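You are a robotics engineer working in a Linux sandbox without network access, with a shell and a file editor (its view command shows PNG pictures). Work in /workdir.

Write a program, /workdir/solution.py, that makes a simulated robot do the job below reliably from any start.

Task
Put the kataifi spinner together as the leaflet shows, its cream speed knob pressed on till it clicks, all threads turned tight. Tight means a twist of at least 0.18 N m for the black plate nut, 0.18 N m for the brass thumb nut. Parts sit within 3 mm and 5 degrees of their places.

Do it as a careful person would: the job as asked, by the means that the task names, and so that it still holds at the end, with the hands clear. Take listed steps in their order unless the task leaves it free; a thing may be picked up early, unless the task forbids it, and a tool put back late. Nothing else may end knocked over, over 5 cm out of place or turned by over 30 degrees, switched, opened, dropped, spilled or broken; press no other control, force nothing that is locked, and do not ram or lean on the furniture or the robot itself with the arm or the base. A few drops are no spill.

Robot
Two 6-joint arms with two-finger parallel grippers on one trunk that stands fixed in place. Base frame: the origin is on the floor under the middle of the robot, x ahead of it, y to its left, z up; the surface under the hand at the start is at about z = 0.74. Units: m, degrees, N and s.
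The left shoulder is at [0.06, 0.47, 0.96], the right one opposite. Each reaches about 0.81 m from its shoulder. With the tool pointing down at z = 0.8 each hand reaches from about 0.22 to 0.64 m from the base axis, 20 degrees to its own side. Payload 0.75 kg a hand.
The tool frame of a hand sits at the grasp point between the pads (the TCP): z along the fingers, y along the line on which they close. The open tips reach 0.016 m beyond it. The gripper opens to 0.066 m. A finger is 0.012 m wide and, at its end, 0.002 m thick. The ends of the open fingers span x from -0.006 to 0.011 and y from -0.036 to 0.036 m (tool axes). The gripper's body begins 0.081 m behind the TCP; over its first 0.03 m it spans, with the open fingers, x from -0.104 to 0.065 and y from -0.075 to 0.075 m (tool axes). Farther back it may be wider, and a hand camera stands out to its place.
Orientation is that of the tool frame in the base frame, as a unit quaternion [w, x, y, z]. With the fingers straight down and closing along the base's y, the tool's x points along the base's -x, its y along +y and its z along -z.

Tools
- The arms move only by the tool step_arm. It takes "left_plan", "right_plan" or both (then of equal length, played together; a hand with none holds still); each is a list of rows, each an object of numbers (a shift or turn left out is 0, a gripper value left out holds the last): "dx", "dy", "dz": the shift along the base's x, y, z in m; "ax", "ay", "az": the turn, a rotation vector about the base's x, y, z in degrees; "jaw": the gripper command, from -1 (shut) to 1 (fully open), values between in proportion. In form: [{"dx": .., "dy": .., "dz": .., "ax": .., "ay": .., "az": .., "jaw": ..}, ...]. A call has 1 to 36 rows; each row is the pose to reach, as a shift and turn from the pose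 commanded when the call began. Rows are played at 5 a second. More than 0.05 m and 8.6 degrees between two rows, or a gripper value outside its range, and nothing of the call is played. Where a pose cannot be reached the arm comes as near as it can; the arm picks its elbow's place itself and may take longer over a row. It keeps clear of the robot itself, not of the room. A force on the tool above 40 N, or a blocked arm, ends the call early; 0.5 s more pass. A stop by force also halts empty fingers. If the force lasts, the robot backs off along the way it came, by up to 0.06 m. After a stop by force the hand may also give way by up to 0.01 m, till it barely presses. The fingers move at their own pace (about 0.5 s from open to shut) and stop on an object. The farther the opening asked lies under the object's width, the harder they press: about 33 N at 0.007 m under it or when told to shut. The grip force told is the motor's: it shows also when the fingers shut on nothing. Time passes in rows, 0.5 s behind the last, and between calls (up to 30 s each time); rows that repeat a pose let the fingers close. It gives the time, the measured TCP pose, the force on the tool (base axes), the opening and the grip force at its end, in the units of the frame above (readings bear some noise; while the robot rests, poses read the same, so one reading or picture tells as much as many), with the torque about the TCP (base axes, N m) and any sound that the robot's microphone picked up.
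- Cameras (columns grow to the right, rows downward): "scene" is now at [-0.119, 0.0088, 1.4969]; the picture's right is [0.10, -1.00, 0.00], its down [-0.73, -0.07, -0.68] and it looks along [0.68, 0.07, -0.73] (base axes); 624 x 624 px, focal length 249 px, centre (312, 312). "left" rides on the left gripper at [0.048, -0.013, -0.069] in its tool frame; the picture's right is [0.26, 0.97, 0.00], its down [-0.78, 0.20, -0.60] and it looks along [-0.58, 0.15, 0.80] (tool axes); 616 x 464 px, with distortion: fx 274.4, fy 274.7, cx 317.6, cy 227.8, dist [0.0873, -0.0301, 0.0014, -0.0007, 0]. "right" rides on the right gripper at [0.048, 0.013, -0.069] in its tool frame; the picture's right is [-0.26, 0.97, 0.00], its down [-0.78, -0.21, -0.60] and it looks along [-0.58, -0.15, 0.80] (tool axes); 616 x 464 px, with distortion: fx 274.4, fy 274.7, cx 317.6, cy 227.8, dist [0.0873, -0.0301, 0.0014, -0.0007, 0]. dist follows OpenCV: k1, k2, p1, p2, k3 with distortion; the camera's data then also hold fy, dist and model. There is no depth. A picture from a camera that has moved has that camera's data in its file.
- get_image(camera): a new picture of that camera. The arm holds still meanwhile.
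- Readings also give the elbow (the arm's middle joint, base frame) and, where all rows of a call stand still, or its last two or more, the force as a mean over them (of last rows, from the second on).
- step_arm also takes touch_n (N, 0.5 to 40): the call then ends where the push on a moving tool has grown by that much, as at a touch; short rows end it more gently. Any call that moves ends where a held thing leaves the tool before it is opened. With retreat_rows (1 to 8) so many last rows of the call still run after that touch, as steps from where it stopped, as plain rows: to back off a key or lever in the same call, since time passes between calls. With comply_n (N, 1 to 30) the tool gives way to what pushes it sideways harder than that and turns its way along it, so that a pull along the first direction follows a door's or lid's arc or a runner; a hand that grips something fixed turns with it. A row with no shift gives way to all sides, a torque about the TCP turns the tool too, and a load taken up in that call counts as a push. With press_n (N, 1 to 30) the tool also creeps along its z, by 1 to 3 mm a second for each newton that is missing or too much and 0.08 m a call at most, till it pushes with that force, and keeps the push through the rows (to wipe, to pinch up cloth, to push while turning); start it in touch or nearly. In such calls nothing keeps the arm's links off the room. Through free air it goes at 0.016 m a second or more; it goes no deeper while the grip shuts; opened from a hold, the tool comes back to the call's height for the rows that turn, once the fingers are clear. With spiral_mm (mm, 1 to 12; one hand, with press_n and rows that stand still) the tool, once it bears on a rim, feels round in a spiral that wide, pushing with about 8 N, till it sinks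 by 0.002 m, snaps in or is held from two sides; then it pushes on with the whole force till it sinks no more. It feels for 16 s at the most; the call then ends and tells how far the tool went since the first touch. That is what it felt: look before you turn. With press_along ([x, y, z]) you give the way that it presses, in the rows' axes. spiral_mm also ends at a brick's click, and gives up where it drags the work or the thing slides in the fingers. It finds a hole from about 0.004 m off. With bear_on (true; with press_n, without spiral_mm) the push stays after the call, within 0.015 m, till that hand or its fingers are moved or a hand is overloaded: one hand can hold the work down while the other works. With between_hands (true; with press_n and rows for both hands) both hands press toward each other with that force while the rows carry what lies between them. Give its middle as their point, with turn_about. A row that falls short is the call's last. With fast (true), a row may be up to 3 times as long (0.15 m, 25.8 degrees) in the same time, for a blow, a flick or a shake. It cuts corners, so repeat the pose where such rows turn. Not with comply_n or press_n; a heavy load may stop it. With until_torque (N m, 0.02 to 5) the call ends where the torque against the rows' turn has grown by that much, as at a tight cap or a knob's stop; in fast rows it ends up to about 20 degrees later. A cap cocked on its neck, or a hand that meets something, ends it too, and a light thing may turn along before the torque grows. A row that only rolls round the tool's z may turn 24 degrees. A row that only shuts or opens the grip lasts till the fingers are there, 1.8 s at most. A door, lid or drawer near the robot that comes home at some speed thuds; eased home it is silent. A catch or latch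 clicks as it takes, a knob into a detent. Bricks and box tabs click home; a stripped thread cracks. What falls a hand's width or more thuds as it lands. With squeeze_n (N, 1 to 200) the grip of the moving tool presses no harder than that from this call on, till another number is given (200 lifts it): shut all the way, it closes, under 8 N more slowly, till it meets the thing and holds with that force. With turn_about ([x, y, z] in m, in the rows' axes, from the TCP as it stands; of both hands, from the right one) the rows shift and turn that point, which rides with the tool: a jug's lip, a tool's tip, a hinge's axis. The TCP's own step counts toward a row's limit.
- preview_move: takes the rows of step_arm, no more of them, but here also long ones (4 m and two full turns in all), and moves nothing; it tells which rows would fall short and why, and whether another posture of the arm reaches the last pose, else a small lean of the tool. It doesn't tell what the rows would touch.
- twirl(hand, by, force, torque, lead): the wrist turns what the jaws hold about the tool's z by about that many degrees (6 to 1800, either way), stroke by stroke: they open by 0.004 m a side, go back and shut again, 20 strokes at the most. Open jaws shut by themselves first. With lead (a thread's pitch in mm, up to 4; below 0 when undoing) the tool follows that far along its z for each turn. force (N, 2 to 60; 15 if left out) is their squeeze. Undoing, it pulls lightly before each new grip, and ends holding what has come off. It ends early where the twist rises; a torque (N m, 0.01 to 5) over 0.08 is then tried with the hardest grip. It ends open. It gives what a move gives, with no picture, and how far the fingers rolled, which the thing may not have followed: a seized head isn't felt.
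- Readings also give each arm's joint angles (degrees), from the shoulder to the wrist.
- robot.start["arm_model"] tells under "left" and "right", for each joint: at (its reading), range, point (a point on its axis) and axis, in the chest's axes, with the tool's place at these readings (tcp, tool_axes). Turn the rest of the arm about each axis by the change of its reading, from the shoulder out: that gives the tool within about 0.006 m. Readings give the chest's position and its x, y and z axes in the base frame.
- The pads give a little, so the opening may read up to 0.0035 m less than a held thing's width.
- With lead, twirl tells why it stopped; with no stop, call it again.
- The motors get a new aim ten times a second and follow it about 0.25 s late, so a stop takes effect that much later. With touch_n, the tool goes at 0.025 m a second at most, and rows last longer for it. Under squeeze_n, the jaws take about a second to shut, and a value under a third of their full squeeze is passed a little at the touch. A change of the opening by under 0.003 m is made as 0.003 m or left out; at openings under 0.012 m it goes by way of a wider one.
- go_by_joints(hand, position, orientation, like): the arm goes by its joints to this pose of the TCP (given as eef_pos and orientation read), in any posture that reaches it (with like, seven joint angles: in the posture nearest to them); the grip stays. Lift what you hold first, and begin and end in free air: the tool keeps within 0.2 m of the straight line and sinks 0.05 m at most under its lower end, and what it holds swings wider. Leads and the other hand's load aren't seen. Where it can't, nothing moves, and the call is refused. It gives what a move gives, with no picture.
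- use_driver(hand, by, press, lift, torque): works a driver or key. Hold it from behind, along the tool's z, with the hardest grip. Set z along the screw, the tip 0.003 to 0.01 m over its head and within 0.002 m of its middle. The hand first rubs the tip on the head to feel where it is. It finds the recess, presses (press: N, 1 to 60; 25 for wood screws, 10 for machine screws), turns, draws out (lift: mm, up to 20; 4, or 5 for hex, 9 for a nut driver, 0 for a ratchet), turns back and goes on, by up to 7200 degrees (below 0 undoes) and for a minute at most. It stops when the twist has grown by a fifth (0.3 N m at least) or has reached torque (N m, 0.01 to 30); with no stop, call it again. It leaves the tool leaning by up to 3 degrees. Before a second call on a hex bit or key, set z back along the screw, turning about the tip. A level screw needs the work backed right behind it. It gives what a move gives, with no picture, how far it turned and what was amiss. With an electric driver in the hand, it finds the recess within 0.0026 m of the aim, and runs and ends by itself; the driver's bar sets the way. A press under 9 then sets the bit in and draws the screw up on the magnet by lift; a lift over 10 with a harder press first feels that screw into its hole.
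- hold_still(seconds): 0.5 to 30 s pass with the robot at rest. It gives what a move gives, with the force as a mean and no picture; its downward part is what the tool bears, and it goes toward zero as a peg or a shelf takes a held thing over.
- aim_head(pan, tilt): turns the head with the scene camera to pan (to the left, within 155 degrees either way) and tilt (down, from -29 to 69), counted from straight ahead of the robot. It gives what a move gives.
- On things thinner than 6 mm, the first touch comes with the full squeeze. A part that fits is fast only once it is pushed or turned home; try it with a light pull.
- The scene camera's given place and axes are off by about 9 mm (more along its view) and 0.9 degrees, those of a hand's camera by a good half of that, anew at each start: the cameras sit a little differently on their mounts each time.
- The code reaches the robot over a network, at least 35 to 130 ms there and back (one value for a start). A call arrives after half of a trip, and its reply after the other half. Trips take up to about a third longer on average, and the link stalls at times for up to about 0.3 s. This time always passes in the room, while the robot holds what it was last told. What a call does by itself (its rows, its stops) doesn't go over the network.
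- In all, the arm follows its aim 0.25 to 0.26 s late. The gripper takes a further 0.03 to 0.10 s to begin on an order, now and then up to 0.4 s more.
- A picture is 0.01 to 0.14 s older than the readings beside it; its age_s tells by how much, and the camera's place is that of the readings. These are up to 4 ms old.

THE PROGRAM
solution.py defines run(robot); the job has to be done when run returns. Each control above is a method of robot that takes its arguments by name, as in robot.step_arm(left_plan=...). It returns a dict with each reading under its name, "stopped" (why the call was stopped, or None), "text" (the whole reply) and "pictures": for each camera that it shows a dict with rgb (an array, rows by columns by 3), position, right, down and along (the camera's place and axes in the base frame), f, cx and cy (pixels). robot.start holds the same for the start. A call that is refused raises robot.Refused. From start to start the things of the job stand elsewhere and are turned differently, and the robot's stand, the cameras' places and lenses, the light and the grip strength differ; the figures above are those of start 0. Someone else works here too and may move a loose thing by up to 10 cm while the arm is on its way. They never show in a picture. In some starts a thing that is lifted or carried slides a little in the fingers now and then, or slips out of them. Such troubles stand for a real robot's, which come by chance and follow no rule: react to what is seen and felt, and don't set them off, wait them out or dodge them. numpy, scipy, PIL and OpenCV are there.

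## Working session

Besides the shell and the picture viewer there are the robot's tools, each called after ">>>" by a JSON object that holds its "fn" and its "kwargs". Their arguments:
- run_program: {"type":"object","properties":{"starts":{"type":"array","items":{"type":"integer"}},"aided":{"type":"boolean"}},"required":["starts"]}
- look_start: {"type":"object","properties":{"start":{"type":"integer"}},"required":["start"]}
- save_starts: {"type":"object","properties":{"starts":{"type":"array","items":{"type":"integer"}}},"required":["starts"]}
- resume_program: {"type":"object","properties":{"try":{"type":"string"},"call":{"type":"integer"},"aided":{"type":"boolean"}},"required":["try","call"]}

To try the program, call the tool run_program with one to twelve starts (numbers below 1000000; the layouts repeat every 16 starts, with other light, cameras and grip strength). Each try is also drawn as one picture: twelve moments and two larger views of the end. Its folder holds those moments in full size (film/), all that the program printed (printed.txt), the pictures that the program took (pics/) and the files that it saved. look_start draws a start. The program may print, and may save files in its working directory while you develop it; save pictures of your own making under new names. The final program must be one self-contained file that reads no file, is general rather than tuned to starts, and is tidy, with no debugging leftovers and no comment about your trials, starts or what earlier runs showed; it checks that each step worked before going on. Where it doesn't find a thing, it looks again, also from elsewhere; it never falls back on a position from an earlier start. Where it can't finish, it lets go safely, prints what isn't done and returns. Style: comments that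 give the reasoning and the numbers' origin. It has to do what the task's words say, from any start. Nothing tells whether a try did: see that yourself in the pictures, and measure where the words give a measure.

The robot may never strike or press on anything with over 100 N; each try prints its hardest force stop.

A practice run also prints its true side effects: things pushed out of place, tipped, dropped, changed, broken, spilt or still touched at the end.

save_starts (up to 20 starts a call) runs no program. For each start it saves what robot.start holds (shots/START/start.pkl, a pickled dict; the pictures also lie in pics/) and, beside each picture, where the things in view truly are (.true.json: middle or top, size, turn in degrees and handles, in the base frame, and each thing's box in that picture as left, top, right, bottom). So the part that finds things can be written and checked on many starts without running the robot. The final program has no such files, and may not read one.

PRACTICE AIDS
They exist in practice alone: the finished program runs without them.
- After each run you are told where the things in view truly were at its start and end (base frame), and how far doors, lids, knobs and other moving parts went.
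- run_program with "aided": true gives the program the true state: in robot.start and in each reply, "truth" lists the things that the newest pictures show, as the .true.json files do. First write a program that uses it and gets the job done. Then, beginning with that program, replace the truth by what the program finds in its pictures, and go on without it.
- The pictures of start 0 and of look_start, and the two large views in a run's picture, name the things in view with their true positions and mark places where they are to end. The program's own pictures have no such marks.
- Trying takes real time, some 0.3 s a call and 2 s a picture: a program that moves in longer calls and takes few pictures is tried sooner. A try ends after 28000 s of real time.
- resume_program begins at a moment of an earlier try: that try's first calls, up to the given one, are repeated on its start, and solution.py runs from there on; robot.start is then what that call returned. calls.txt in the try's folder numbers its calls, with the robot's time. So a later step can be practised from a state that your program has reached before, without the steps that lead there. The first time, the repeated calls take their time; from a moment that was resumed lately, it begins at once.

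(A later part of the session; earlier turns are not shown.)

```bash
cd /workdir; cat src/j_job.py
```

```text
# ----------------------------------------------------------------------------
# The job
# ----------------------------------------------------------------------------

# The leaflet's steps: the kind of part, its seats in the base's frame, the height at which
# it first meets what it goes on or into, and how far it then stands proud of its seat (mm).
STEPS = [
    ("hub", [(0, 0, BASE_TOP)], SPINDLE_TOP, 0),
    ("plate", [(0, 0, 64)], SPINDLE_TOP, 0),
    ("plate nut", [(0, 0, 86)], SPINDLE_TOP, 7),
    ("sleeve", [(x, 0, BASE_TOP) for x in POSTS], POST_TOP, 0),
    ("bar", [(0, 0, 112)], POST_TOP, 0),
    ("nozzle", [(x, 0, 122 - NOZZLE_NECK) for x in NOZZLE_HOLES], 122, 0),
    ("hopper", [(0, 0, 122)], POST_TOP, 0),
    ("thumb nut", [(x, 0, 136) for x in POSTS], POST_TOP, 7),
    ("lid", [(0, 0, 172)], 178, 0),
    ("knob", [(*SHAFT, 53)], SHAFT_TOP, 2),
]
PATIENCE = 10  # the failures within one step after which the job is given up
MISHAPS = (Trouble, ValueError, IndexError)  # the last two from a fit or a choice that has nothing to go by
PITCH = 1.25 * MM  # M8
# N m: the 0.18 asked, and room for the joints' friction in the reading. The pads of a weak
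# grip slip at about 0.25, so the last strokes, which only confirm the twist, ask for less.
TIGHT, SNUG = 0.3, 0.21
TURN_PLAY = 9  # mm by which the jaws open between strokes
EXTRA_MOVE = 5  # what a second move costs, in the units of strain
Move = collections.namedtuple("Move", "cost hand part targets", defaults=(None,) * 3)


def distance(a, b):
    """The gap between two parts, up to 0.2 m."""
    return min(Obstacles([(p.shape, p.pose)]).clearance(q.pose, q.shape.skin, 0.2, False)[0]
               for p, q in ((a, b), (b, a)))


class Job(Mover):
    def open_seats(self, kind, seats, entry, proud):
        taken = [part.berth.seat for part in self.parts if part.kind == kind and part.fitted]
        return [Berth(kind, self.on_base(*seat), (entry - seat[2]) * MM, seat=seat, proud=proud * MM)
                for seat in seats if seat not in taken]

    def bridges(self):
        """Poses in which the plate lies across the gap between the base and the rack."""
        piers = [part for part in self.parts
                 if part.kind in ("base", "rack") or (part.kind == "nozzle" and part.pose[2, 2] > 0.7)]
        points = np.concatenate([apply(part.pose, part.shape.skin) for part in piers])
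        for offset in [(x, y) for x in (-0.135, -0.15) for y in (-0.06, -0.03, 0, 0.03, 0.06)]:
            centre = self.base.pose[:2, 3] + offset
            N, d = hull(points[norm(points[:, :2] - centre) < 0.1])
            N, d = N[N[:, 2] > 0.1], d[N[:, 2] > 0.1]
            # It rests on the face of their hull that lies under its middle, if that is so for 12 mm around.
            heights = (d - (centre + 0.012 * circle(8)[:, :2]) @ N[:, :2].T) / N[:, 2]
            k = heights.mean(0).argmin()
            if angle(N[k], Z) < 9 and (heights[:, k] - heights.min(1)).max() < 0.5 * MM:
                T = pose([*centre, heights[:, k].mean()], turn(np.degrees(np.cross(Z, N[k]))))
                yield from (T @ spin(yaw * Z) for yaw in (0, 30, 60))

    def handy_spots(self, part, step):
        """Poses on the bare table, at turns step apart, near five places that the hands reach well."""
        yaws, places = range(0, 360, step), ((0.4, 0.27), (0.33, 0.1), (0.33, 0), (0.33, -0.1), (0.4, -0.27))
        for margin in (0.045, 0.03, 0.015):
            spots = self.clear_spots(part, yaws, margin)
            if len(spots):
                return np.concatenate([spots[np.argsort(norm(spots[:, :2, 3] - place))[:len(yaws)]]
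                                       for place in places])
        return spots

    def uprights(self, part):
        """Berths that bring a fallen part upright. A long one is only rolled until it topples that way."""
        if part.kind not in LONG:
            return [Berth(part.kind, T, how="fallen") for T in self.handy_spots(part, 360)]
        tilt = angle(part.pose[:3, 2], Z)
        # It is let go a little above the table, which leaves room for the finger under it.
        rests = [raised(rolled(part.kind, max(tilt - by, 0)), 5 * MM) for by in ((65, 55) if tilt < 160 else (55, 45))]
        return [Berth(part.kind, T @ rest, how="fallen") for T in self.handy_spots(part, 15) for rest in rests]

    def stands(self, part):
        """Places where a part can be set down to be taken anew, by the other hand if need be."""
        kind, racks = part.kind, [rack.pose for rack in self.loose("rack")]
        if kind == "plate":
            berths = [Berth(kind, T) for T in self.bridges()]
        elif kind == "nozzle":
            berths = [Berth(kind, T) for T in self.handy_spots(part, 45)]
        elif part.fallen and kind != "rack":
            rest = rolled(kind, angle(part.pose[:3, 2], Z)) if kind in LONG else RESTS[kind][1][2]
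            berths = [Berth(kind, T @ rest, how="fallen") for T in self.handy_spots(part, 45)]
        else:
            xs = (-50, -25, 0, 25, 50) if HOLDS[kind][2] == 180 else (-72, -36, 0, 36, 72)
            ys = (0, -8, 8) if HOLDS[kind][2] == 180 else (0,)
            places = [rack @ pose(np.array([x, y, RACK_TOP]) * MM) for rack in racks for x in xs for y in ys]
            deck = 70 if any(other.kind == "plate" and other.fitted for other in self.parts) else BASE_TOP
            if not any(other.kind == "bar" and other.fitted for other in self.parts):
                places += [self.on_base(x, y, deck) for x in (-45, 0, 45) for y in (-65, 65)]
            berths = [Berth(kind, T) for T in places]
        others = self.obstacles(without=part)
        return [berth for berth in berths
                if others.clearance(raised(berth.pose, 6 * MM), part.shape.skin, table=False)[0] > 4 * MM]

    def direct(self, parts, targets, limit=np.inf):
        """The cheapest single move of one of the parts to one of the targets."""
        best = Move(limit)
        for part in parts if targets else ():
            for hand in self.hands:
                cost = self.plan(hand, part, self.resting(part), targets, best.cost).cost
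                if cost < best.cost:
                    best = Move(cost, hand, part, targets)
        return best

    def relay(self, parts, seats, limit):
        """The cheapest move to a stand, counting the move from there to a seat."""
        best = Move(limit)
        for part in parts if limit > EXTRA_MOVE else ():
            for stand in self.stands(part):
                plans = [self.plan(hand, part, stand, seats, best.cost - EXTRA_MOVE) for hand in self.hands]
                rest = EXTRA_MOVE + min(plan.cost for plan in plans)
                move = self.direct([part], [stand], best.cost - rest) if rest < best.cost else Move(np.inf)
                if move.part:
                    best = move._replace(cost=move.cost + rest)
        return best

    def put_aside(self, other, parts):
        """A move that takes a part well away from the given ones: onto the table, or else onto the rack."""
        if any(part.middle[2] > other.top[2] - 0.012 and distance(part, other) < 3 * MM
               for part in self.parts[1:] if part is not other):
            return Move(np.inf)  # something lies on it
        wanted = Obstacles([(part.shape, pose(k * self.off_the_wall(part)) @ part.pose)
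                            for part in parts for k in (0, 1)])
        least = max(NEAR, wanted.clearance(other.pose, other.shape.skin, 0.2, False)[0] + 0.025)
        yaws = np.r_[-90:91:30, -8, 8] + yaw_of(other.pose)
        if other.kind == "rack":
            yaws = np.r_[-60:61:30, -8, 8] + yaw_of(other.pose if self.rack_home is None else self.rack_home)
        for margin in (0.06, 0.04, 0.025, 0.01, None):
            if margin:
                spots = self.clear_spots(other, yaws, margin)
                berths = [Berth(other.kind, T) for T in spots[self.rng.permutation(len(spots))[:150]]]
            else:
                berths = [stand for stand in self.stands(other)
                          if other.kind != "rack" and stand.pose[2, 3] < TABLE + 0.04]
            berths = [berth for berth in berths
                      if wanted.clearance(berth.pose, other.shape.skin, 0.2, False)[0] > least]
            move = self.direct([other], berths, 12)
            if move.part:
                break
        return move

    def make_room(self, parts, seats, limit):
        """The cheapest move that takes a loose neighbour out of the way of one of the parts."""
        best, others = Move(limit), [other for other in self.parts[1:] if not other.fitted and limit > EXTRA_MOVE]
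        gaps = {other: {part: distance(part, other) for part in parts if part is not other} for other in others}
        for other in sorted(others, key=lambda other: min(gaps[other].values(), default=1)):
            near = [part for part, gap in gaps[other].items() if gap < NEAR * min(1 + self.failures / 2, 3)]
            if near:
                index = self.parts.index(other)
                self.parts.remove(other)
                then = self.direct(near, seats, best.cost - EXTRA_MOVE)
                then = min(then, self.relay(near, seats, then.cost), key=lambda move: move.cost)
                self.parts.insert(index, other)
                # If no one neighbour is to blame, the nearest is taken away, for several may be.
                if then.part or best.cost == np.inf:
                    move = self.put_aside(other, near)
                    if move.part:
                        best = move._replace(cost=min(then.cost, 100) + EXTRA_MOVE)
        return best

    def by_the_shank(self, parts, seats, limit):
        """If there is no other move, one that takes a nozzle by its shank to a clear spot."""
        for part in parts if limit == np.inf and parts[0].kind == "nozzle" else ():
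            if any(distance(part, other) < NEAR for other in self.parts if other is not part):
                move = self.direct([part], [Berth(part.kind, stand.pose, how="shank") for stand in self.stands(part)])
                if move.part:
                    return move
        return Move(limit)

    def choose(self, parts, seats):
        """The best next move toward getting one of the parts onto one of the seats."""
        best = Move(np.inf)
        for way in (self.direct, self.relay, self.make_room, self.by_the_shank):
            move = way(parts, seats, best.cost)
            best = move if move.part else best
        dbg("choose", parts[0].kind, round(best.cost, 1), best.part and (best.hand.name, best.part.kind, "direct" if best.targets is seats else "aside"))
        return best

    def bring(self, parts, seats):
        """Makes that move; if there is none, it pushes one of the parts to where it has more room."""
        usable = [part for part in parts if not part.fallen]
        parts, seats = (usable, seats) if usable else (parts[:1], self.uprights(parts[0]))
        move = self.choose(parts, seats) if seats else Move(np.inf)
        if move.part:
            self.pick(move.hand, move.part, move.targets)
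            self.put(move.hand, move.targets)
            return
        # What was set down, or hangs in the rack, has room enough.
        need = {part: norm(self.off_the_wall(part)) + 0.002 * self.failures * self.rng.random()
                for part in parts if part.berth is None and part.kind != "rack" and not self.resting(part).entry}
        if not need:
            raise Trouble(f"found no way to move the {parts[0].kind}")
        self.shove(max(need, key=need.get))
        raise Trouble(f"the {parts[0].kind} first had to be pushed to where there is room")

    def widest_stroke(self, hand, nut):
        """The worth of a hand's best stroke about a nut's axis, and the tool's poses along it."""
        poses, costs, _ = (a[np.abs(np.array(LEANS) - 15) <= 35] for a in grips(nut.kind))
        tools = np.array([self.on_base(*nut.berth.seat) @ spin(-a * Z) for a in range(0, 360, 10)])[:, None] @ poses
        q = hand.arm.inverse(tools)
        good = (strain(q) < 3) & (strain(hand.arm.inverse(raised(tools, 0.025))) < np.inf)
        fingers, body = gripper_skin(hand.name, (HOLDS[nut.kind][0] + TURN_PLAY) * MM)
        around = self.obstacles(without=nut)
        if good.any():
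            clear = raised(tools[good], 2 * MM)
            good[good] = ((around.clearance(clear, body, 0.01) > 6 * MM)
                          & (around.clearance(clear, fingers, 0.005) > 1.5 * MM))
        links = good & np.roll(good, -1, 0) & (np.abs(np.roll(q, -1, 0) - q).max(-1) < 22)
        best = (-np.inf, None)
        for k, cost in enumerate(costs):
            for first in np.flatnonzero(links[:, k] & ~np.roll(links[:, k], 1)):
                n = min(np.roll(links[:, k], -first).argmin(), 24)
                best = max(best, (n - 3 * cost, np.roll(tools[:, k], -first, 0)[:n + 1]), key=lambda pair: pair[0])
        return best

    def tighten(self, nut):
        """Turns a nut down, stroke by stroke, until two strokes running end at the twist asked."""
        (_, tools), hand = max(((self.widest_stroke(hand, nut), hand) for hand in self.hands), key=lambda x: x[0][0])
        if tools is None or len(tools) < 4:
            raise Trouble(f"cannot get round the {nut.kind}")
        arm, wide = hand.arm, (HOLDS[nut.kind][0] + TURN_PLAY) * MM
        dbg("tighten", nut.kind, hand.name, len(tools) * 10 - 10, "lean", round(angle(tools[0][:3, 2], -Z)))
        height = (nut.pose - self.on_base(*nut.berth.seat))[2, 3]
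        arm.set_opening(wide)
        self.travel(hand, arm.inverse(raised(tools[0], height + 0.022)))
        arm.descend(raised(tools[0], height + 1 * MM), 2 * MM)
        # The thread may take a turn to catch.
        turned, stops, due = 0, 0, 360 * (max(height, 0) / PITCH + 1)
        while stops < 2 and turned < due + 800:
            path = arm.inverse(raised(tools, max(height - PITCH * turned / 360, 0) + 1 * MM))
            if turned or stops:
                back = arm.inverse(raised(tools[done::-1], max(height - PITCH * turned / 360, 0) + 4 * MM))
                arm.follow(back[1::2] if done > 2 else back, 2.4)
                for _ in range(3):
                    arm.step(path[0], learn=False)
                    if norm((arm.tool - tools[0])[:2, 3]) < 2 * MM:
                        break
            arm.set_opening(0)
            if not gripping(arm, HOLDS[nut.kind][0]):
                raise Trouble(f"the {nut.kind} did not come between the fingers")
            # A light push helps the thread to catch within the first turn and a half.
            push = dict(press_n=3, press_along=[0, 0, -1]) if turned < 540 and height > 3 * MM else {}
            if stops or turned > due:
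                stopped = arm.follow(path[1:7], 0.5, until_torque=SNUG)
            else:
                stopped = arm.follow(path[1:], until_torque=TIGHT, **push)
            arm.command = None if push else arm.command
            done = norm(path - arm.joints).argmin()
            dbg("      stroke", turned, done, arm.opening, arm.reading("torque")[2], bool(stopped))
            arm.set_opening(wide)
            if stopped and "torque" not in stopped:
                raise Trouble(stopped)
            turned, stops = turned + 10 * done, (1 + stops * (done <= 3)) * bool(stopped)
        arm.slide(raised(arm.tool, 0.025))
        self.find_base(hand)  # which stands loose, and may have turned along
        if not self.is_down(hand, nut, HOME) or stops < 2:
            raise Trouble(f"the {nut.kind} is not yet down and tight")

    def press_home(self, knob):
        """Presses on the knob's top with the tips of the shut fingers, ever harder until it clicks."""
        tips, body = gripper_skin("left", 0)
        tools = np.array([pose(R=lean_tool(azimuth, lean))
                          for lean in range(-40, 41, 5) for azimuth in range(0, 360, 15)])
        # The tips touch with their middle, or, if they lean, with their lower edge.
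        touch = np.array([[2.8 - 4.9 * np.sign(tool[2, 0].round(3)), 0, 16] for tool in tools]) * MM
        tools[:, :3, 3] = knob.top - np.einsum("kij,kj->ki", tools[:, :3, :3], touch)
        room = self.obstacles(without=knob).clearance(tools, np.r_[tips, body], 0.015)
        costs = np.where(room > 6 * MM, 3 * ramp(room, 0.015, 0.006) + 10 * (1 + tools[:, 2, 2]), np.inf)
        stages = np.array([raised(tools, 0.03), tools])
        costs = np.array([costs + strain(hand.arm.inverse(stages)).max(0) for hand in self.hands])
        if costs.min() == np.inf:
            raise Trouble("cannot get at the knob")
        hand, tool = self.hands[costs.argmin() // len(tools)], tools[costs.argmin() % len(tools)]
        arm = hand.arm
        dbg("press_home", hand.name, round(costs.min(), 1), "lean", round(angle(tool[:3, 2], -Z)), arm.inverse(tool).round())
        arm.set_opening(0)
        self.travel(hand, arm.inverse(raised(tool, 0.03)))
        lead = np.zeros(3)
        for force in (17, 21, 25, 30):  # push fits take 6 to 30 N
            arm.descend(pose(lead + 3 * MM * Z) @ tool, 1.5 * MM)
            arm.press(3)
            dbg("      touch", mmdeg(change(inv(tool) @ arm.tool)), arm.reading("force"))
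            arm.press(force, 0.012, firm=True)
            dbg("      press", force, mmdeg(change(inv(tool) @ arm.tool)), arm.reading("force"))
            # Pushed off its middle, the knob jams; so the next push allows for how the tips have crept.
            lead = np.clip(lead - apply(arm.tool, 0.016 * Z) + apply(tool, 0.016 * Z), -5 * MM, 5 * MM) * [1, 1, 0]
            arm.slide(raised(tool, 0.016))
            if self.clicked():
                break
        if not self.is_down(hand, knob, HOME) or not self.clicked():
            raise Trouble("the knob has not clicked home")

    def clicked(self):
        return "snap" in self.link.heard or "click" in self.link.heard

    def finish(self, part):
        """Sees that a part which was put on its seat is home, and makes it fast if it has to be."""
        hand = self.nearest_hand(part)
        if not self.is_down(hand, part, part.berth.proud + HOME):
            seat, part.berth = part.berth, Berth(part.kind, part.berth.pose, part.berth.entry)
            self.pick(hand, part, [seat])
            self.put(hand, [seat])
            raise Trouble(f"the {part.kind} had not gone home")
        if part.kind.endswith("nut"):
            self.tighten(part)
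        if part.kind == "knob":
            self.press_home(part)
        part.fast = True

    def strays(self):
        """The rack, if it was moved out of the way and is not yet well within the 5 cm and 30 degrees allowed."""
        offs = [(rack, inv(self.rack_home) @ rack.pose) for rack in self.loose("rack") if self.rack_home is not None]
        return [rack for rack, off in offs if norm(off[:3, 3]) > 0.025 or 10 < angle(off[:3, 0], X) < 170]

    def put_back(self):
        """Takes the rack back, unless that has to wait till a part in its way is used; tells whether it did."""
        for rack in self.strays() if self.failures < PATIENCE - 3 else ():
            # Its ends look alike, but it is never turned as far as a right angle.
            home = self.rack_home @ spin(180 * Z * (self.rack_home[:3, 0] @ rack.pose[:3, 0] < 0))
            homes = np.array([pose([x, y, 0]) @ home for x in (0, -0.008, 0.008) for y in (0, -0.01, 0.01)])
            gaps = self.obstacles(without=rack).clearance(raised(homes, 5 * MM), rack.shape.skin, 0.008, False)
            if gaps.max() > 4 * MM:
                self.bring([rack], [Berth(rack.kind, homes[gaps.argmax()])])
                self.inspect(self.nearest_hand(rack), rack)
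                return True
        return False

    def find_seated(self, seats):
        """Looks whether a missing part has slipped out of the fingers onto one of these seats."""
        lost = list(self.lost)
        for berth in seats:
            part = Part(berth.kind, berth.pose)
            if self.missing(part.kind) > 0:
                part.berth = berth
                self.parts.append(part)
                with contextlib.suppress(Trouble):
                    self.is_down(self.nearest_hand(part), part, berth.entry)
        self.lost = lost

    def advance(self, kind, *seating):
        """Makes the next move of a step; tells whether there was one to make."""
        unfinished = [part for part in self.parts if part.kind == kind and part.fitted and not part.fast]
        seats = self.open_seats(kind, *seating)
        if self.lost:
            self.find_seated([seat for seat in seats if norm(seat.pose[:2, 3] - self.lost).min() < 0.03])
            self.search()
        elif seats and not self.loose(kind) and not unfinished:
            self.find_seated(seats)
            self.search(everywhere=True)
            if self.missing(kind) == len(seats):
                self.failures += 3
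                raise Trouble(f"cannot find the {kind}")
        elif unfinished:
            self.finish(unfinished[0])
        elif seats:
            self.bring(self.loose(kind), seats)
        else:
            return self.put_back()
        return True

    def do_step(self, step):
        self.failures, self.link.heard, upset = 0, [], False
        for _ in range(40 + 6 * len(step[1])):
            try:
                if upset:
                    self.recover()
                    upset = False
                if not self.advance(*step):
                    return
                dbg(snap="after " + step[0])
            except MISHAPS as trouble:
                self.failures, upset = self.failures + 1, True
                dbg("TROUBLE", trouble, "" if isinstance(trouble, Trouble) else _tb.format_exc(), snap="trouble")
                if self.failures > PATIENCE:
                    raise
                print(f"Trying again: {trouble}.")
        raise Trouble(f"getting nowhere with the {step[0]}")

    def stand_down(self):
        """Ends with both hands empty and away from the work, and the rack in its place."""
        for self.failures in range(6):
            with contextlib.suppress(*MISHAPS):
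                self.recover()
                if self.failures < 3:
                    self.search()
                    self.put_back()
                for hand in self.hands:
                    self.go(hand, hand.parked)
                return


def run(robot):
    job, steps = Job(robot), list(STEPS)
    try:
        job.survey()
        job.search(everywhere=True)
        while steps:
            job.do_step(steps[0])
            steps.pop(0)
        print("Done: the spinner is put together.")
    except MISHAPS as trouble:
        print(f"Not done: {', '.join(step[0] for step in steps)} ({trouble}).")
    if job.surveyed:
        job.stand_down()
        if job.strays():
            print("Not done: the rack is not back in its place.")
```

```bash
cd /workdir; cat src/f_parts.py
```

```text
# ----------------------------------------------------------------------------
# Finding the parts. Pictures are laid over one another as a plan of the table,
# in which a part's colour and outline suggest places; its edges then confirm them.
# ----------------------------------------------------------------------------

CELL = 2.5 * MM
LYING_NOZZLE = pose([-0.024, 0, 0.0022], turn(82 * Y))  # it rests on its tip and its head's rim


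def lying(radius, height):
    """The pose of a cylinder on its side."""
    return pose([-height / 2 * MM, 0, radius * MM], turn(90 * Y))


def rolled(kind, tilt):
    """The pose of a long part that is rolled about its length, and just touches the floor."""
    T = spin(tilt * X) @ pose(-SHAPES[kind].middle)
    return raised(T, -apply(T, SHAPES[kind].skin)[:, 2].min())


# For each kind: the colour and the height (mm) of what shows from above, its pose at rest, and
# the turns (degrees) at which that looks different. The first is how it is laid out; the others
# are how it may come to rest after a fall.
RESTS = {
    "rack": [("rack", 38, np.eye(4), range(0, 180, 3))],
    "plate": [("copper", 6, np.eye(4), [0])],
    "bar": [("steel", 10, np.eye(4), range(0, 180, 3)), ("steel", 36, rolled("bar", 90), range(0, 180, 2))],
    "hopper": [("grey", 18, np.eye(4), range(0, 180, 3)), ("grey", 48, rolled("hopper", 90), range(0, 360, 4)),
               ("grey", 54, rolled("hopper", 180), range(0, 180, 3))],
    "lid": [("teal", 10, np.eye(4), range(0, 180, 4)), ("teal", 20, rolled("lid", 137), range(0, 360, 4)),
            ("teal", 26, rolled("lid", 180), range(0, 180, 4))],
    "hub": [("black", 12, np.eye(4), [0]), ("black", 32, lying(22, 14), range(0, 180, 15))],
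    "plate nut": [("black", 13, np.eye(4), [0]), ("black", 22, lying(14.8, 17.7), range(0, 180, 20))],
    "knob": [("cream", 18, np.eye(4), [0]), ("cream", 24, lying(15.7, 20), range(0, 180, 20))],
    "sleeve": [("steel", 62, np.eye(4), [0]), ("steel", 18, lying(11, 62), range(0, 180, 10))],
    "thumb nut": [("brass", 14, np.eye(4), [0]), ("brass", 20, lying(13.3, 23.2), range(0, 180, 20))],
    "nozzle": [("brass", 6, LYING_NOZZLE, range(0, 360, 12))],
}
COUNTS = {"sleeve": 2, "thumb nut": 2, "nozzle": 6}
# The score that a find needs: pale and thin things score low, and much else is as grey as a sleeve.
SURE = {"hopper": 0.22, "nozzle": 0.24, "sleeve": 0.4}


class Part:
    def __init__(self, kind, T):
        self.kind, self.pose = kind, T
        self.berth = None  # where it was put
        self.fast = False  # whether it is seen home, and tight if it has to be

    @property
    def fallen(self):
        """Whether it has to be set upright before it can be fitted."""
        return self.kind != "nozzle" and self.pose[2, 2] < 0.8

    @property
    def shape(self):
        return FALLEN_SHAPES[self.kind] if self.kind in LONG and self.fallen else SHAPES[self.kind]

    @property
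    def fitted(self):
        return self.berth is not None and self.berth.seat is not None

    @property
    def middle(self):
        return apply(self.pose, self.shape.middle)

    @property
    def top(self):
        return apply(self.pose, self.shape.skin[:, 2].max() * Z)

    @property
    def solids(self):
        return placed(self.shape.solids, self.pose)


def resting_spread(part, shift, rotation):
    """A part's covariance from deviations along and about the room's axes."""
    carry = carry_over(inv(part.pose) @ pose(part.middle))
    return carry @ spread_of(shift, rotation) @ carry.T


def levelled(T, rest):
    """The pose rest, shifted and turned on its level surface so as to come nearest to T."""
    return pose([*T[:2, 3], rest[2, 3]], turn(yaw_of(T @ inv(rest)) * Z) @ rest[:3, :3])


def sharpness(view, points, camera=None):
    """How well a view, or one like it from this camera, shows the points from above."""
    camera = view.camera if camera is None else camera
    U = apply(inv(camera), points)
    steepness = np.maximum(camera[2, 3] - points[..., 2], 0) / norm(U)
    return steepness**4 / norm(U) ** 2 * view.free(view.pixels(U)) * (norm(U[..., :2]) < 1.5 * U[..., 2])


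def plan_view(views, colour, xs, ys, z):
    """How like this colour each cell at height z is, and whether any view shows it."""
    cells = np.stack(np.meshgrid(xs, ys, [z], indexing="ij"), -1)[:, :, 0]
    total, weights = np.zeros((2, len(xs), len(ys)), np.float32)
    for view in views:
        weight, pixels = sharpness(view, cells), view.pixels(apply(inv(view.camera), cells))
        total += weight * view.likeness(colour, view.sample(view.image, pixels))
        weights += weight
    return total / (weights + 1e-6), (weights > 0.2).astype(np.float32)


def colour_at(views, colour, point, half):
    """How like this colour a level square around point is."""
    xs, ys = (c + np.linspace(-half, half, 7) for c in point[:2])
    return plan_view(views, colour, xs, ys, point[2])[0].mean()


def square_turn(part, view):
    """The turn of a part's square hole: the direction that most of the edges there share."""
    u = np.stack(np.meshgrid(*[np.linspace(-9, 9, 61) * MM] * 2, [0]), -1)[:, :, 0]
    patch = view.sample(view.image, view.pixels(apply(inv(view.camera), u + part.top))).sum(-1)
    slope = np.gradient(patch, axis=1) + 1j * np.gradient(patch, axis=0)
    return np.degrees(np.angle((slope**4 / (np.abs(slope) ** 2 + 1e-6))[norm(u) < 9 * MM].sum())) / 4


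def suggestions(kind, views, low, high, floor, fallen):
    """Where a part of this kind may rest on a surface at height floor, with a score each."""
    xs, ys = (np.arange(a, b, CELL) for a, b in zip(low, high))
    found = []
    for colour, level, rest, yaws in RESTS[kind][:None if fallen else 1]:
        likeness, seen = plan_view(views, colour, xs, ys, floor + level * MM)
        n = int(norm(apply(rest, SHAPES[kind].skin)[:, :2]).max() / CELL) + 5
        below = np.stack(np.meshgrid(*[np.arange(-n, n + 1) * CELL] * 2, [-0.01], indexing="ij"), -1)
        outline = crosses(50 * Z, below.reshape(-1, 3), placed(SHAPES[kind].solids, rest))
        outline = outline.reshape(2 * n + 1, -1).astype(np.float32)
        best, best_yaw = np.zeros((2, *seen.shape))
        # What is out of sight counts for a third, so that a part can be half hidden.
        likeness = likeness * seen + 0.33 * (1 - seen)
        for yaw in yaws:
            inside = cv2.warpAffine(outline, cv2.getRotationMatrix2D((n, n), yaw, 1), outline.shape)
            around = cv2.dilate(inside, cv2.getStructuringElement(cv2.MORPH_ELLIPSE, (7, 7))) - inside
            score = cv2.filter2D(likeness, -1, inside / inside.sum() - around / around.sum())
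            best_yaw, best = np.where(score > best, yaw, best_yaw), np.maximum(score, best)
        cells = np.stack(np.meshgrid(xs, ys, indexing="ij"), -1)
        for _ in range(COUNTS.get(kind, 1) + 8):
            i, j = np.unravel_index(best.argmax(), best.shape)
            if best[i, j] > 0.25:
                found.append((best[i, j], Part(kind, flat(xs[i], ys[j], floor, best_yaw[i, j]) @ rest)))
            along, across = np.moveaxis(np.abs((cells - cells[i, j]) @ turn(best_yaw[i, j] * Z)[:2, :2]), -1, 0)
            best[(along < max(0.8 * n * CELL, 0.02)) & (across < 0.02)] = 0
    return found


def fit_part(part, views, hiding, shift=4, rotation=5, least=0.1):
    """Fits a resting part to the views that show it best; None if none is worth least."""
    def worth(view):
        points = apply(part.pose, part.shape.edges[::3, :3])
        U = apply(inv(view.camera), points + 0.002 * Z)
        shown = view.free(view.pixels(U)) & (U[:, 2] > 0.02) & ~crosses(view.camera[:3, 3], points, hiding, 2 * MM)
        ray = view.camera[:3, 3] - part.middle
        return shown.mean() ** 2 * ray[2] / norm(ray) ** 2

    ranked = sorted(((worth(view), view) for view in views), key=lambda pair: -pair[0])[:3]
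    views = [view for value, view in ranked if value > max(0.35 * ranked[0][0], least)]
    if not views:
        return None
    pixel = norm(views[0].camera[:3, 3] - part.middle) / views[0].K[0, 0]
    reach = np.clip(2 * shift * MM / pixel, 4, 30)
    reaches = np.geomspace(reach, 2, 3 + int(reach / 6)).round()
    spread = resting_spread(part, [shift, shift, 0.8], [0.3, 0.3, rotation])
    return Fit(part.pose, spread, [(part.shape, view, view.camera, hiding) for view in views], reaches)


def fit_anyhow(part, views, hiding):
    """Fits a part that may lie any way up, or lean on something, to views from close by."""
    kind, middle = part.kind, part.shape.middle
    floor = apply(part.pose, part.shape.skin)[:, 2].min()

    def fit(R, shift, tilt):
        T = pose(part.middle, R) @ pose(-middle)
        trial = Part(kind, raised(T, floor - apply(T, part.shape.skin)[:, 2].min()))
        sightings = [(trial.shape, view, view.camera, hiding) for view in views]
        spread = resting_spread(trial, [6, 6, shift], [tilt, tilt, 10])
        found = Fit(trial.pose, spread, sightings, (24, 14, 8, 5, 3, 2))
        if kind in LONG and found.share > 0.3:
            found = best_fit(lengthwise(found.pose)[::2], spread, sightings, (8, 5, 3, 2))
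        return found

    if kind in LONG:
        rolls = {"bar": (0, 90, -90), "hopper": (0, 90, -90, 180), "lid": (0, 137, -137, 180)}[kind]
        heading = turn(yaw_of(part.pose) * Z)
        rests = [heading @ turn(roll * X) for roll in rolls]
        leans = [heading @ turn(pitch * Y) @ turn(roll * X)
                 for pitch in (0, -6, 6, -15, 15) for roll in rolls + (-30, 30, -60, 60)]
    else:
        rests = [turn(yaw * Z) @ rest[:3, :3]
                 for _, _, rest, yaws in RESTS[kind] for yaw in range(0, 360, 20)[:len(yaws) ** 2]]
        tilts = {"plate": (8, 22), "nozzle": (35, 60, 110)}.get(kind, (25, 60))
        leans = [turn(yaw * Z) @ turn(tilt * Y) for tilt in tilts for yaw in range(0, 360, 30)]
    best = max((fit(R, 2, 0.3) for R in rests), key=lambda found: found.worth)
    for other in (fit(R, 8, 10) for R in leans if best.share < 0.8):
        # Two views disagree by a millimetre, which a free fit makes up for by tilting a small part.
        tilted = min(abs(angle(other.pose[:3, 2], Z) - angle(R[:, 2], Z)) for R in rests) > 12
        sunken = apply(other.pose, part.shape.skin)[:, 2].min() <= TABLE - 3 * MM
        if (tilted or kind in (*LONG, "plate")) and not sunken and other.worth > best.worth + CHANCE:
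            best = other
    return best


def shows_bore(cap, view):
    """Whether a cap nut or the knob stands on its head: its dark bore then shows on top."""
    top = cap.middle + cap.shape.middle
    circles = (view.pixels(apply(inv(view.camera), top + r * MM * circle(16))) for r in (1.5, 6.5))
    bore, ring = (np.median(view.sample(view.image, pixels).sum(-1)) for pixels in circles)
    dbg("   bore", cap.kind, round(bore), round(ring))
    return bore < 0.6 * ring


def overlap(a, b):
    """Whether two parts would have to share their room."""
    if a.kind == b.kind and norm(a.middle - b.middle) < 7 * MM:
        return True
    return any(((apply(p.pose, np.r_[p.shape.skin, [p.shape.middle]]) @ N.T - d).max(1) < -2 * MM).any()
               for p, q in ((a, b), (b, a)) for N, d in q.solids)


def is_over(part, under):
    return crosses(part.middle, [part.middle - Z], under.solids)[0]


def find_parts(kind, count, views, known, low, high, floor=TABLE, fallen=True):
    """Up to count parts of a kind that the views show, other than the known ones."""
    hiding = [solid for part in known for solid in part.solids]
    scored = []
    for score, part in suggestions(kind, views, low, high, floor, fallen):
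        if any(overlap(part, other) for other in known):
            continue
        trials = [part]
        if kind == "nozzle":  # its two ends are alike in the coarse plan
            trials.append(Part(kind, pose(part.middle) @ spin(180 * Z) @ pose(-part.middle) @ part.pose))
        fits = [fit for trial in trials if (fit := fit_part(trial, views, hiding, 8 if kind == "hopper" else 4))]
        if fits:
            fit = max(fits, key=lambda f: f.share)
            part.pose = fit.pose
            scored.append((score * fit.share, part))
    found = []
    for score, part in sorted(scored, key=lambda pair: -pair[0]):
        if score > SURE.get(kind, 0.3) and len(found) < count and not any(overlap(part, other) for other in found):
            found.append(part)
    return found
```

```bash
cd /workdir; grep -n "lid" runs/034_start143/dbg.txt | tail -20; echo; awk '/choose lid/{f=1} f' runs/034_start143/dbg.txt | cut -c1-230 | head -40
```

```text
428:choose lid 5.9 ('right', 'lid', 'direct')
430:pick lid right 5.9 lean 50 cam low [ 19.  59.  64. -53.  74. 120.] 58
436:== over lid call 1359 t 2335.1 view 186
441:== after lid call 1366 t 2342.6 view 187
444:   SEAT lid 187 0.67 54 [ 1.6  0.4 -1.4  2.9 -1.3  1.4] 
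445:== after lid call 1370 t 2346.3 view 188

choose lid 5.9 ('right', 'lid', 'direct')
   confirm 182 (0.96, 69, array([-0.1,  0.4, -0.9,  0. , -0.1, -0. ]))
pick lid right 5.9 lean 50 cam low [ 19.  59.  64. -53.  74. 120.] 58
   confirm 183 (0.71, 29, array([ 0.9, -0. ,  0.4,  0.2,  0. , -0. ]))
   closed 0.0432 32.9 [ 0.1  0.6 -0.   0.  -0.1  0.2]
   in hand 184 0.67 33 [-1.8 -0.1  2.1  0.2 -0.4  0.1]
   in hand 185 0.59 26 [ 1.4 -0.   2.9 -0.1 -4.6  0.2]
   base 185 0.0 0 [0. 0. 0. 0. 0. 0.]
== over lid call 1359 t 2335.1 view 186
      at [1.  1.  2.9 0.1 0.1 0.1] [13.0, 22.3, 0.1]
      at [ 0.3 -1.8  1.7 -1.3 -0.2  0.4] [11.1, 18.0, 5.0]
   in hand 186 0.6 27 [-0.2 -0.   0.5 -0.1  0.1 -0.1]
      at [ 0.3 -2.3  1.5 -1.2 -0.2  0.6] [11.1, 18.0, 5.0]
== after lid call 1366 t 2342.6 view 187
   base 187 0.83 18 [-1.  -0.8  0.1 -0.   0.   0.1]
      wider 0.5 88 0.52 88
   SEAT lid 187 0.67 54 [ 1.6  0.4 -1.4  2.9 -1.3  1.4] 
== after lid call 1370 t 2346.3 view 188
choose knob 13.3 ('right', 'knob', 'aside')
   confirm 188 (0.73, 24, array([ 1.5,  0.1,  0.1, -0. , -0. , -0.6]))
   bore knob 572 567
pick knob right 0.7 lean 20 cam low [  39.   30.  111.   32.   39. -105.] 47
   confirm 189 (0.68, 21, array([-0. , -0.6,  0.6,  0. , -0. , -0. ]))
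   closed 0.031 33.4 [-1.2 -1.5 -0.5 -0.1 -0.1 -0.4]
   in hand 190 0.75 15 [-0.1  0.1  0.1 -0.  -0.1  0. ]
   in hand 191 0.95 19 [ 0.1  0.2  0.1 -0.1 -0.1  0. ]
== over knob call 1393 t 2382.1 view 192
      at [-0.4  0.6  3.4  0.3  0.2  0. ] [2.3, 1.7, 3.6]
      at [-1.8  0.3 -0.   0.3  0.7  0.1] [-0.4, -2.0, 6.7]
   in hand 192 0.95 19 [ 0.1 -0.1 -0.   0.   0.2 -0. ]
      at [-1.7  0.4 -0.   0.3  0.5  0.1] [-0.4, -2.0, 6.7]
== after knob call 1398 t 2387.8 view 193
choose knob 7.6 ('left', 'knob', 'direct')
   confirm 193 (0.79, 26, array([ 0.6,  0.2, -0. , -0. , -0. ,  0.3]))
   bore knob 618 612
pick knob left 7.6 lean 60 cam low [-34.  42. 104. -82.  58. 140.] 47
   confirm 194 (0.82, 27, array([-0.3, -0.4, -0. ,  0. , -0.1, -0. ]))
   closed 0.0307 33.5 [ 1.8 -0.2 -0.3 -0.3  0.4 -0.3]
   in hand 195 0.95 19 [-0.4  0.1 -0.  -0.   0.3  0. ]
   in hand 196 0.74 14 [ 0.   0.1 -0.   0.1  0.2 -0.1]
```

```bash
cd /workdir; cat src/c_shapes.py | sed -n 1,263p
```

```text
# ----------------------------------------------------------------------------
# Shapes. All sizes here are in mm and were measured in the cameras' pictures.
# A part's frame has its origin under its middle, z up and x along its length.
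# ----------------------------------------------------------------------------

TABLE = 0.74


def hull(points):
    """A convex solid, as the normals and offsets of its faces."""
    faces = np.unique(ConvexHull(points).equations.round(9), axis=0)
    return faces[:, :-1], -faces[:, -1]


def placed(solids, T):
    return [(N @ T[:3, :3].T, d + N @ T[:3, :3].T @ T[:3, 3]) for N, d in solids]


def crosses(eye, points, solids, shrink=0.0):
    """Which of the sight lines from eye to the points pass through a solid."""
    hit = np.zeros(len(points), bool)
    for N, d in solids:
        a, b = N @ eye - d + shrink, points @ N.T - d + shrink
        with np.errstate(all="ignore"):
            t = a / (a - b)
        enter = np.where((a > 0) & (b < a), t, 0).max(1)
        leave = np.where((b > 0) & (b > a), t, 1).min(1)
        hit |= (enter < leave) & ~((a > 0) & (b > 0)).any(1)
    return hit


class Shape:
    """A thing's edges, to be found in pictures, and the convex solids that it fills.

    An edge point has a tangent, the normals of the two faces that meet there, the
    radius by which it is rounded, and the colour of what lies inside it.
    """

    def __init__(self, colour=""):
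        self.colour = colour
        self.edges, self.colours = np.zeros((0, 13)), np.zeros(0, str)
        self.solids, self.skin = [], np.zeros((0, 3))

    def edge(self, points, tangent, a, b, radius=0, colour=None):
        one = np.ones((len(points), 1))
        rows = np.c_[points * MM, one * tangent, one * a, one * b, one[:, 0] * radius * MM]
        self.edges = np.r_[self.edges, rows]
        self.colours = np.r_[self.colours, [self.colour if colour is None else colour] * len(points)]
        return self

    def line(self, p, q, a, b, radius=0, colour=None, n=None):
        p, q = np.array(p, float), np.array(q, float)
        n = n or int(np.clip(np.sqrt(norm(q - p) * 2), 2, 26))
        share = (np.arange(n) + 0.5) / n
        radius = np.interp(share, [0, 1], np.broadcast_to(radius, 2))
        return self.edge(p + share[:, None] * (q - p), unit(q - p), a, b, radius, colour)

    def block(self, low, high, radius=0):
        """The solid of a box, without edges."""
        low, high = np.array(low) * MM, np.array(high) * MM
        N = np.r_[np.eye(3), -np.eye(3)]
        if radius:
            N = np.r_[N, [unit(np.roll([a * u, b * (3 - u), 0], k))
                          for k in range(3) for a in (-1, 1) for b in (-1, 1) for u in (1, 2)]]
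        half = (high - low) / 2 - radius * MM
        self.solids.append((N, N @ (low + high) / 2 + np.abs(N) @ half + radius * MM))
        axes = [np.linspace(a, b, 2 + int((b - a) / 0.016)) for a, b in zip(low, high)]
        grid = np.stack(np.meshgrid(*axes), -1).reshape(-1, 3)
        self.skin = np.r_[self.skin, grid[((grid == low) | (grid == high)).any(1)]]
        return self

    def box(self, low, high, radius=0, foot=False):
        """A box with its edges. Those at its foot lie in shadow and are mostly left out."""
        middle, half = np.add(low, high) / 2, np.subtract(high, low) / 2 - radius
        for k in range(3):
            along = np.eye(3)[k] * max(half[k] - 1, 0.5)
            for a in (np.eye(3)[k - 1], -np.eye(3)[k - 1]):
                for b in (np.eye(3)[k - 2], -np.eye(3)[k - 2]):
                    if foot or a[2] + b[2] >= 0:
                        centre = middle + (a + b) * half
                        self.line(centre - along, centre + along, a, b, radius)
        return self.block(low, high, radius)

    def rim(self, radius, z, at=(0, 0), up=1, rounding=0, colour=None):
        u = circle(int(np.clip(6 * np.sqrt(radius), 12, 60)))
        points = u * (radius - rounding) + [*at, z - up * rounding]
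        return self.edge(points, np.cross(Z, u), up * Z, u, rounding, colour)

    def flank(self, radius, z0, z1, at=(0, 0), colour=None):
        """The outline of a cylinder, or of a cone if radius is a pair."""
        for a, b in ((X, Y), (Y, -X), (-X, -Y), (-Y, X)):
            self.line([*at, z0], [*at, z1], a, b, radius, colour)
        return self

    def drum(self, radius, z0, z1, at=(0, 0)):
        """The solid of a cylinder, without edges."""
        u = circle(16)
        self.solids.append((np.r_[u, [Z, -Z]], np.r_[u @ [*at, 0] + 0.985 * radius, z1, -z0] * MM))
        u = circle(int(np.clip(radius / 2, 6, 40)))
        for z in np.linspace(z0, z1, 2 + int((z1 - z0) / 16)):
            self.skin = np.r_[self.skin, (u * radius + [*at, z]) * MM]
        return self

    def hole(self, radius, z, at=(0, 0), up=1):
        u = circle(12)
        return self.edge(u * radius + [*at, z], np.cross(Z, u), up * Z, up * Z - 0.01 * u, 0, "hole")

    def square_hole(self, side, z, colour="hole"):
        for u in (X, Y, -X, -Y):
            middle, v = z * Z + u * side / 2, np.cross(Z, u) * side * 0.38
            self.line(middle - v, middle + v, Z, Z - 0.01 * u, 0, colour, n=6)
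        return self

    def join(self, other, T):
        """Takes in the edges and solids of another shape, which stands at T."""
        directions = (other.edges[:, 3:12].reshape(-1, 3) @ T[:3, :3].T).reshape(-1, 9)
        self.edges = np.r_[self.edges, np.c_[apply(T, other.edges[:, :3]), directions, other.edges[:, 12]]]
        self.colours = np.r_[self.colours, other.colours]
        self.solids += placed(other.solids, T)

    @property
    def middle(self):
        return (self.skin.min(0) + self.skin.max(0)) / 2

    def outline(self, eye):
        """Seen from eye: each edge's point, tangent, outward side, whether it shows at
        all, and whether it is a border of the thing rather than a crease in it."""
        P, T, A, B = (self.edges[:, k:k + 3] for k in (0, 3, 6, 9))
        radius, view = self.edges[:, 12:], eye - P
        facing_a, facing_b = (A * view).sum(1), (B * view).sum(1)
        across = view - T * (view * T).sum(1, keepdims=True)
        out = np.cross(T, unit(across))
        is_hole = (A * B).sum(1, keepdims=True) > 0.9
        out *= np.sign((out * np.where(is_hole, B - A, A + B)).sum(1, keepdims=True) + 1e-12)
        sine = np.minimum(radius / (norm(across)[:, None] + 1e-9), 0.99)
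        points = P + radius * (out * np.sqrt(1 - sine**2) + unit(across) * sine)
        border = facing_a * facing_b < 0
        crease = (radius[:, 0] == 0) & (facing_a > 0) & (facing_b > 0)
        return points, T, out, border | crease, border


def circle(n):
    t = (np.arange(n) + 0.5) * 2 * np.pi / n
    return np.c_[np.cos(t), np.sin(t), 0 * t]


BASE_TOP, POST_TOP, SPINDLE_TOP = 50, 151, 97.6
POSTS = (-140, 140)
SHAFT, SHAFT_TOP = (125, -72), 66
NOZZLE_HOLES = (-86, -61, -36, 36, 61, 86)
RACK_HOLES, RACK_TOP = (-90, -54, -18, 18, 54, 90), 38
NOZZLE_NECK = 34.2


def base_box():
    return Shape("teal").box([-159.5, -104.65, 0], [159.5, 104.65, BASE_TOP], 6)


def base_shape():
    s = base_box()
    for x in POSTS:
        s.flank(3.8, POST_TOP - 45, POST_TOP - 3, (x, 0), "").drum(4, BASE_TOP, POST_TOP, (x, 0))
        s.rim(3.8, POST_TOP, (x, 0), rounding=1.2, colour="")
    s.flank(3.8, 87, SPINDLE_TOP - 2, colour="").rim(3.8, SPINDLE_TOP, rounding=1.2, colour="")
    return s.block([-5, -5, BASE_TOP], [5, 5, 85.4]).drum(4, 85, SPINDLE_TOP)


def rack_shape():
    s = Shape("rack").box([-115, -24, 0], [115, 24, RACK_TOP])
    for x in RACK_HOLES:
        s.hole(4.1, RACK_TOP, (x, 0))
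    return s


def round_shape(colour, radius, height, top=0, foot=0):
    """A cylinder whose upper and lower rims are rounded by top and foot."""
    s = Shape(colour).rim(radius, height, rounding=top).rim(radius, 0, up=-1, rounding=foot)
    return s.flank(radius, foot, height - top).drum(radius, 0, height)


def plate_shape():
    s = round_shape("copper", 105, 6).square_hole(10.8, 22)
    return s.rim(16.3, 22, rounding=2, colour="").flank(16.3, 8, 20, colour="").drum(16.3, 6, 22)


def sleeve_shape():
    return Shape().rim(11, 62, colour="steel").hole(4.45, 62).flank(10.9, 5, 62).drum(11, 0, 62)


def nozzle_shape():
    s = Shape("brass").rim(7.1, 48, rounding=3.5).rim(7.1, 34.2, up=-1).flank(7.1, 34.2, 44.5)
    s.flank(3.75, 12, 33).flank((1.15, 3.75), 0, 12).rim(1.2, 0, up=-1, rounding=0.7)
    return s.drum(7, 34, 48).drum(3.7, 9, 34).drum(2, 0, 9)


def bar_shape(whole=False):
    s = Shape("steel").box([-155, -20, 0], [155, 20, 10], foot=whole)
    for x in POSTS + NOZZLE_HOLES:
        radius = 4.4 if x in POSTS else 4.0
        s.hole(radius, 10, (x, 0)).hole(radius, 0, (x, 0), up=-1)
    return s


def hopper_shape(whole=False):
    s = Shape("white").block([-155, -26, 0], [155, 26, 14])
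    for k in (-1, 1):
        s.block([-100, 24 * k - 2, 14], [100, 24 * k + 2, 56]).block([98 * k - 2, -26, 14], [98 * k + 2, 26, 56])
        s.line([-99, 26 * k, 56], [99, 26 * k, 56], Z, k * Y).line([100 * k, -25, 56], [100 * k, 25, 56], Z, k * X)
        s.line([-94, 22 * k, 56], [94, 22 * k, 56], Z, -k * Y).line([96 * k, -20, 56], [96 * k, 20, 56], Z, -k * X)
        s.hole(4.4, 14, (140 * k, 0)).line([155 * k, -25, 14], [155 * k, 25, 14], Z, k * X)
        for y in (-26, 26):
            s.line([102 * k, y, 14], [154 * k, y, 14], Z, np.sign(y) * Y)
            if whole:
                s.line([k, y, 0], [154 * k, y, 0], -Z, np.sign(y) * Y)
                s.line([100 * k, y, 16], [100 * k, y, 55], k * X, np.sign(y) * Y)
        if whole:
            s.line([155 * k, -25, 0], [155 * k, 25, 0], -Z, k * X)
    for x in NOZZLE_HOLES:
        s.hole(8.8, 14, (x, 0))
    return s


def lid_shape(whole=False):
    s = Shape("teal").box([-100, -26, 6.3], [100, 26, 10], foot=whole).block([-95, -21, 0], [95, 21, 6])
    s.colour = ""
    for k in (-1, 1):  # the handle's ends are all that tells, in the hand, how far the lid has slid lengthwise
        s.line([21 * k, -5, 10], [21 * k, 5, 10], Z, k * X, n=10)
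    return s.box([-21, -7, 10], [21, 7, 28], 2)


BASE_BOX = base_box()
SHAPES = {
    "base": base_shape(),
    "rack": rack_shape(),
    "hub": round_shape("black", 22, 14).square_hole(10.8, 14, ""),
    "plate": plate_shape(),
    "plate nut": round_shape("black", 14.8, 17.7, 4.3, 2).hole(4.2, 0, up=-1),
    "sleeve": sleeve_shape(),
    "bar": bar_shape(),
    "nozzle": nozzle_shape(),
    "hopper": hopper_shape(),
    "thumb nut": round_shape("brass", 13.3, 23.2, 3.8, 2.1).hole(4.2, 0, up=-1),
    "lid": lid_shape(),
    "knob": round_shape("cream", 15.7, 20, 4.3, 2.2).hole(3.3, 0, up=-1),
}
# A long part that has fallen over shows the edges of its underside, too.
FALLEN_SHAPES = {"bar": bar_shape(True), "hopper": hopper_shape(True), "lid": lid_shape(True)}
LONG, CAPS = tuple(FALLEN_SHAPES), ("plate nut", "thumb nut", "knob")


def finger_corners(opening, side):
    """The corners of a finger's blade and of its knuckle, in the tool's frame."""
    blade = [[x, y, 16] for x in (-2.1, 7.7) for y in (0, 2.5)]
    blade += [[x, y, -45] for x, inner in ((-24, 5.5), (20.5, 9)) for y in (inner, 29)]
    profile = ((17, 12, -33), (29, 15, -50), (35, 15, -64), (35, 15, -80), (-35, 6, -80), (-24, 6, -45))
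    knuckle = [[x, y, z] for x, inner, z in profile for y in (inner, 34)]
    return [(np.array(c) * MM + opening / 2 * Y) * [1, side, 1] for c in (blade, knuckle)]


def finger_solids(opening):
    return [hull(c) for side in (-1, 1) for c in finger_corners(opening, side)]
```

```bash
cd /workdir/dev; export OMP_NUM_THREADS=1; cat t6.py; cat t38.py; python t6.py 034_start143 186 187 2>&1 | tail -3; ls ../runs/034_start143 ../runs/034_start143/film
```

```text
from S import *
import sys
ims=[]
for a in sys.argv[1:]:
    if not a.isdigit(): L=load(a); continue
    i=int(a); v=L['view'](i); im=bright(v).copy(); im[v.blocked>0]=(im[v.blocked>0]*.8+[0,0,50]).astype(np.uint8)
    for n in L['notes']:
        if n[0]==i: draw(im,v,SHAPES[n[1]],inv(v.mount)@n[3])
    cv2.putText(im,str(i),(5,25),0,.8,(255,255,0),2); ims.append(cv2.resize(im,None,fx=.62,fy=.62,interpolation=cv2.INTER_AREA))
while len(ims)%3: ims.append(ims[0]*0)
cv2.imwrite('/workdir/v/a.png',np.vstack([np.hstack(ims[k:k+3]) for k in range(0,len(ims),3)])[...,::-1])
from S import *
import S as _S
G=vars(_S); G['truth']=lambda p:''
src=open('dbg.py').read(); exec(src[src.index('def restore'):src.index('def snap(')],G)
def dbg(*a,**k):
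    if a: print(*a)
G['dbg']=dbg
def at(run,call):
    L=load(run); st=[s for s in L['snaps'] if s[0]<=call][-1][2]
    job=Job.__new__(Job); job.link=None; job.hands=[Hand(None,x) for x in SIDE]; job.rng=np.random.default_rng(0); G['restore'](job,st); return L,job
if __name__=='__main__':
  for lo,hi,lost in ((190,209,1),(219,258,0),(268,283,0)):
    L,job=at('032_start111',1369); job.lost=job.lost[:lost]; job.examine=lambda p,l:job.parts.remove(p)
    t0=time.time(); job.follow_hunches([L['view'](i) for i in range(lo,hi)]); print(time.time()-t0)
../runs/034_start143:
calls.txt
dbg.txt
film
film.png
log.pkl
pics
printed.txt
solution.py

../runs/034_start143/film:
00_0s.png
01_56s.png
02_130s.png
03_215s.png
04_347s.png
05_536s.png
06_821s.png
07_1017s.png
08_1258s.png
09_1546s.png
10_2118s.png
11_2476s.png
```

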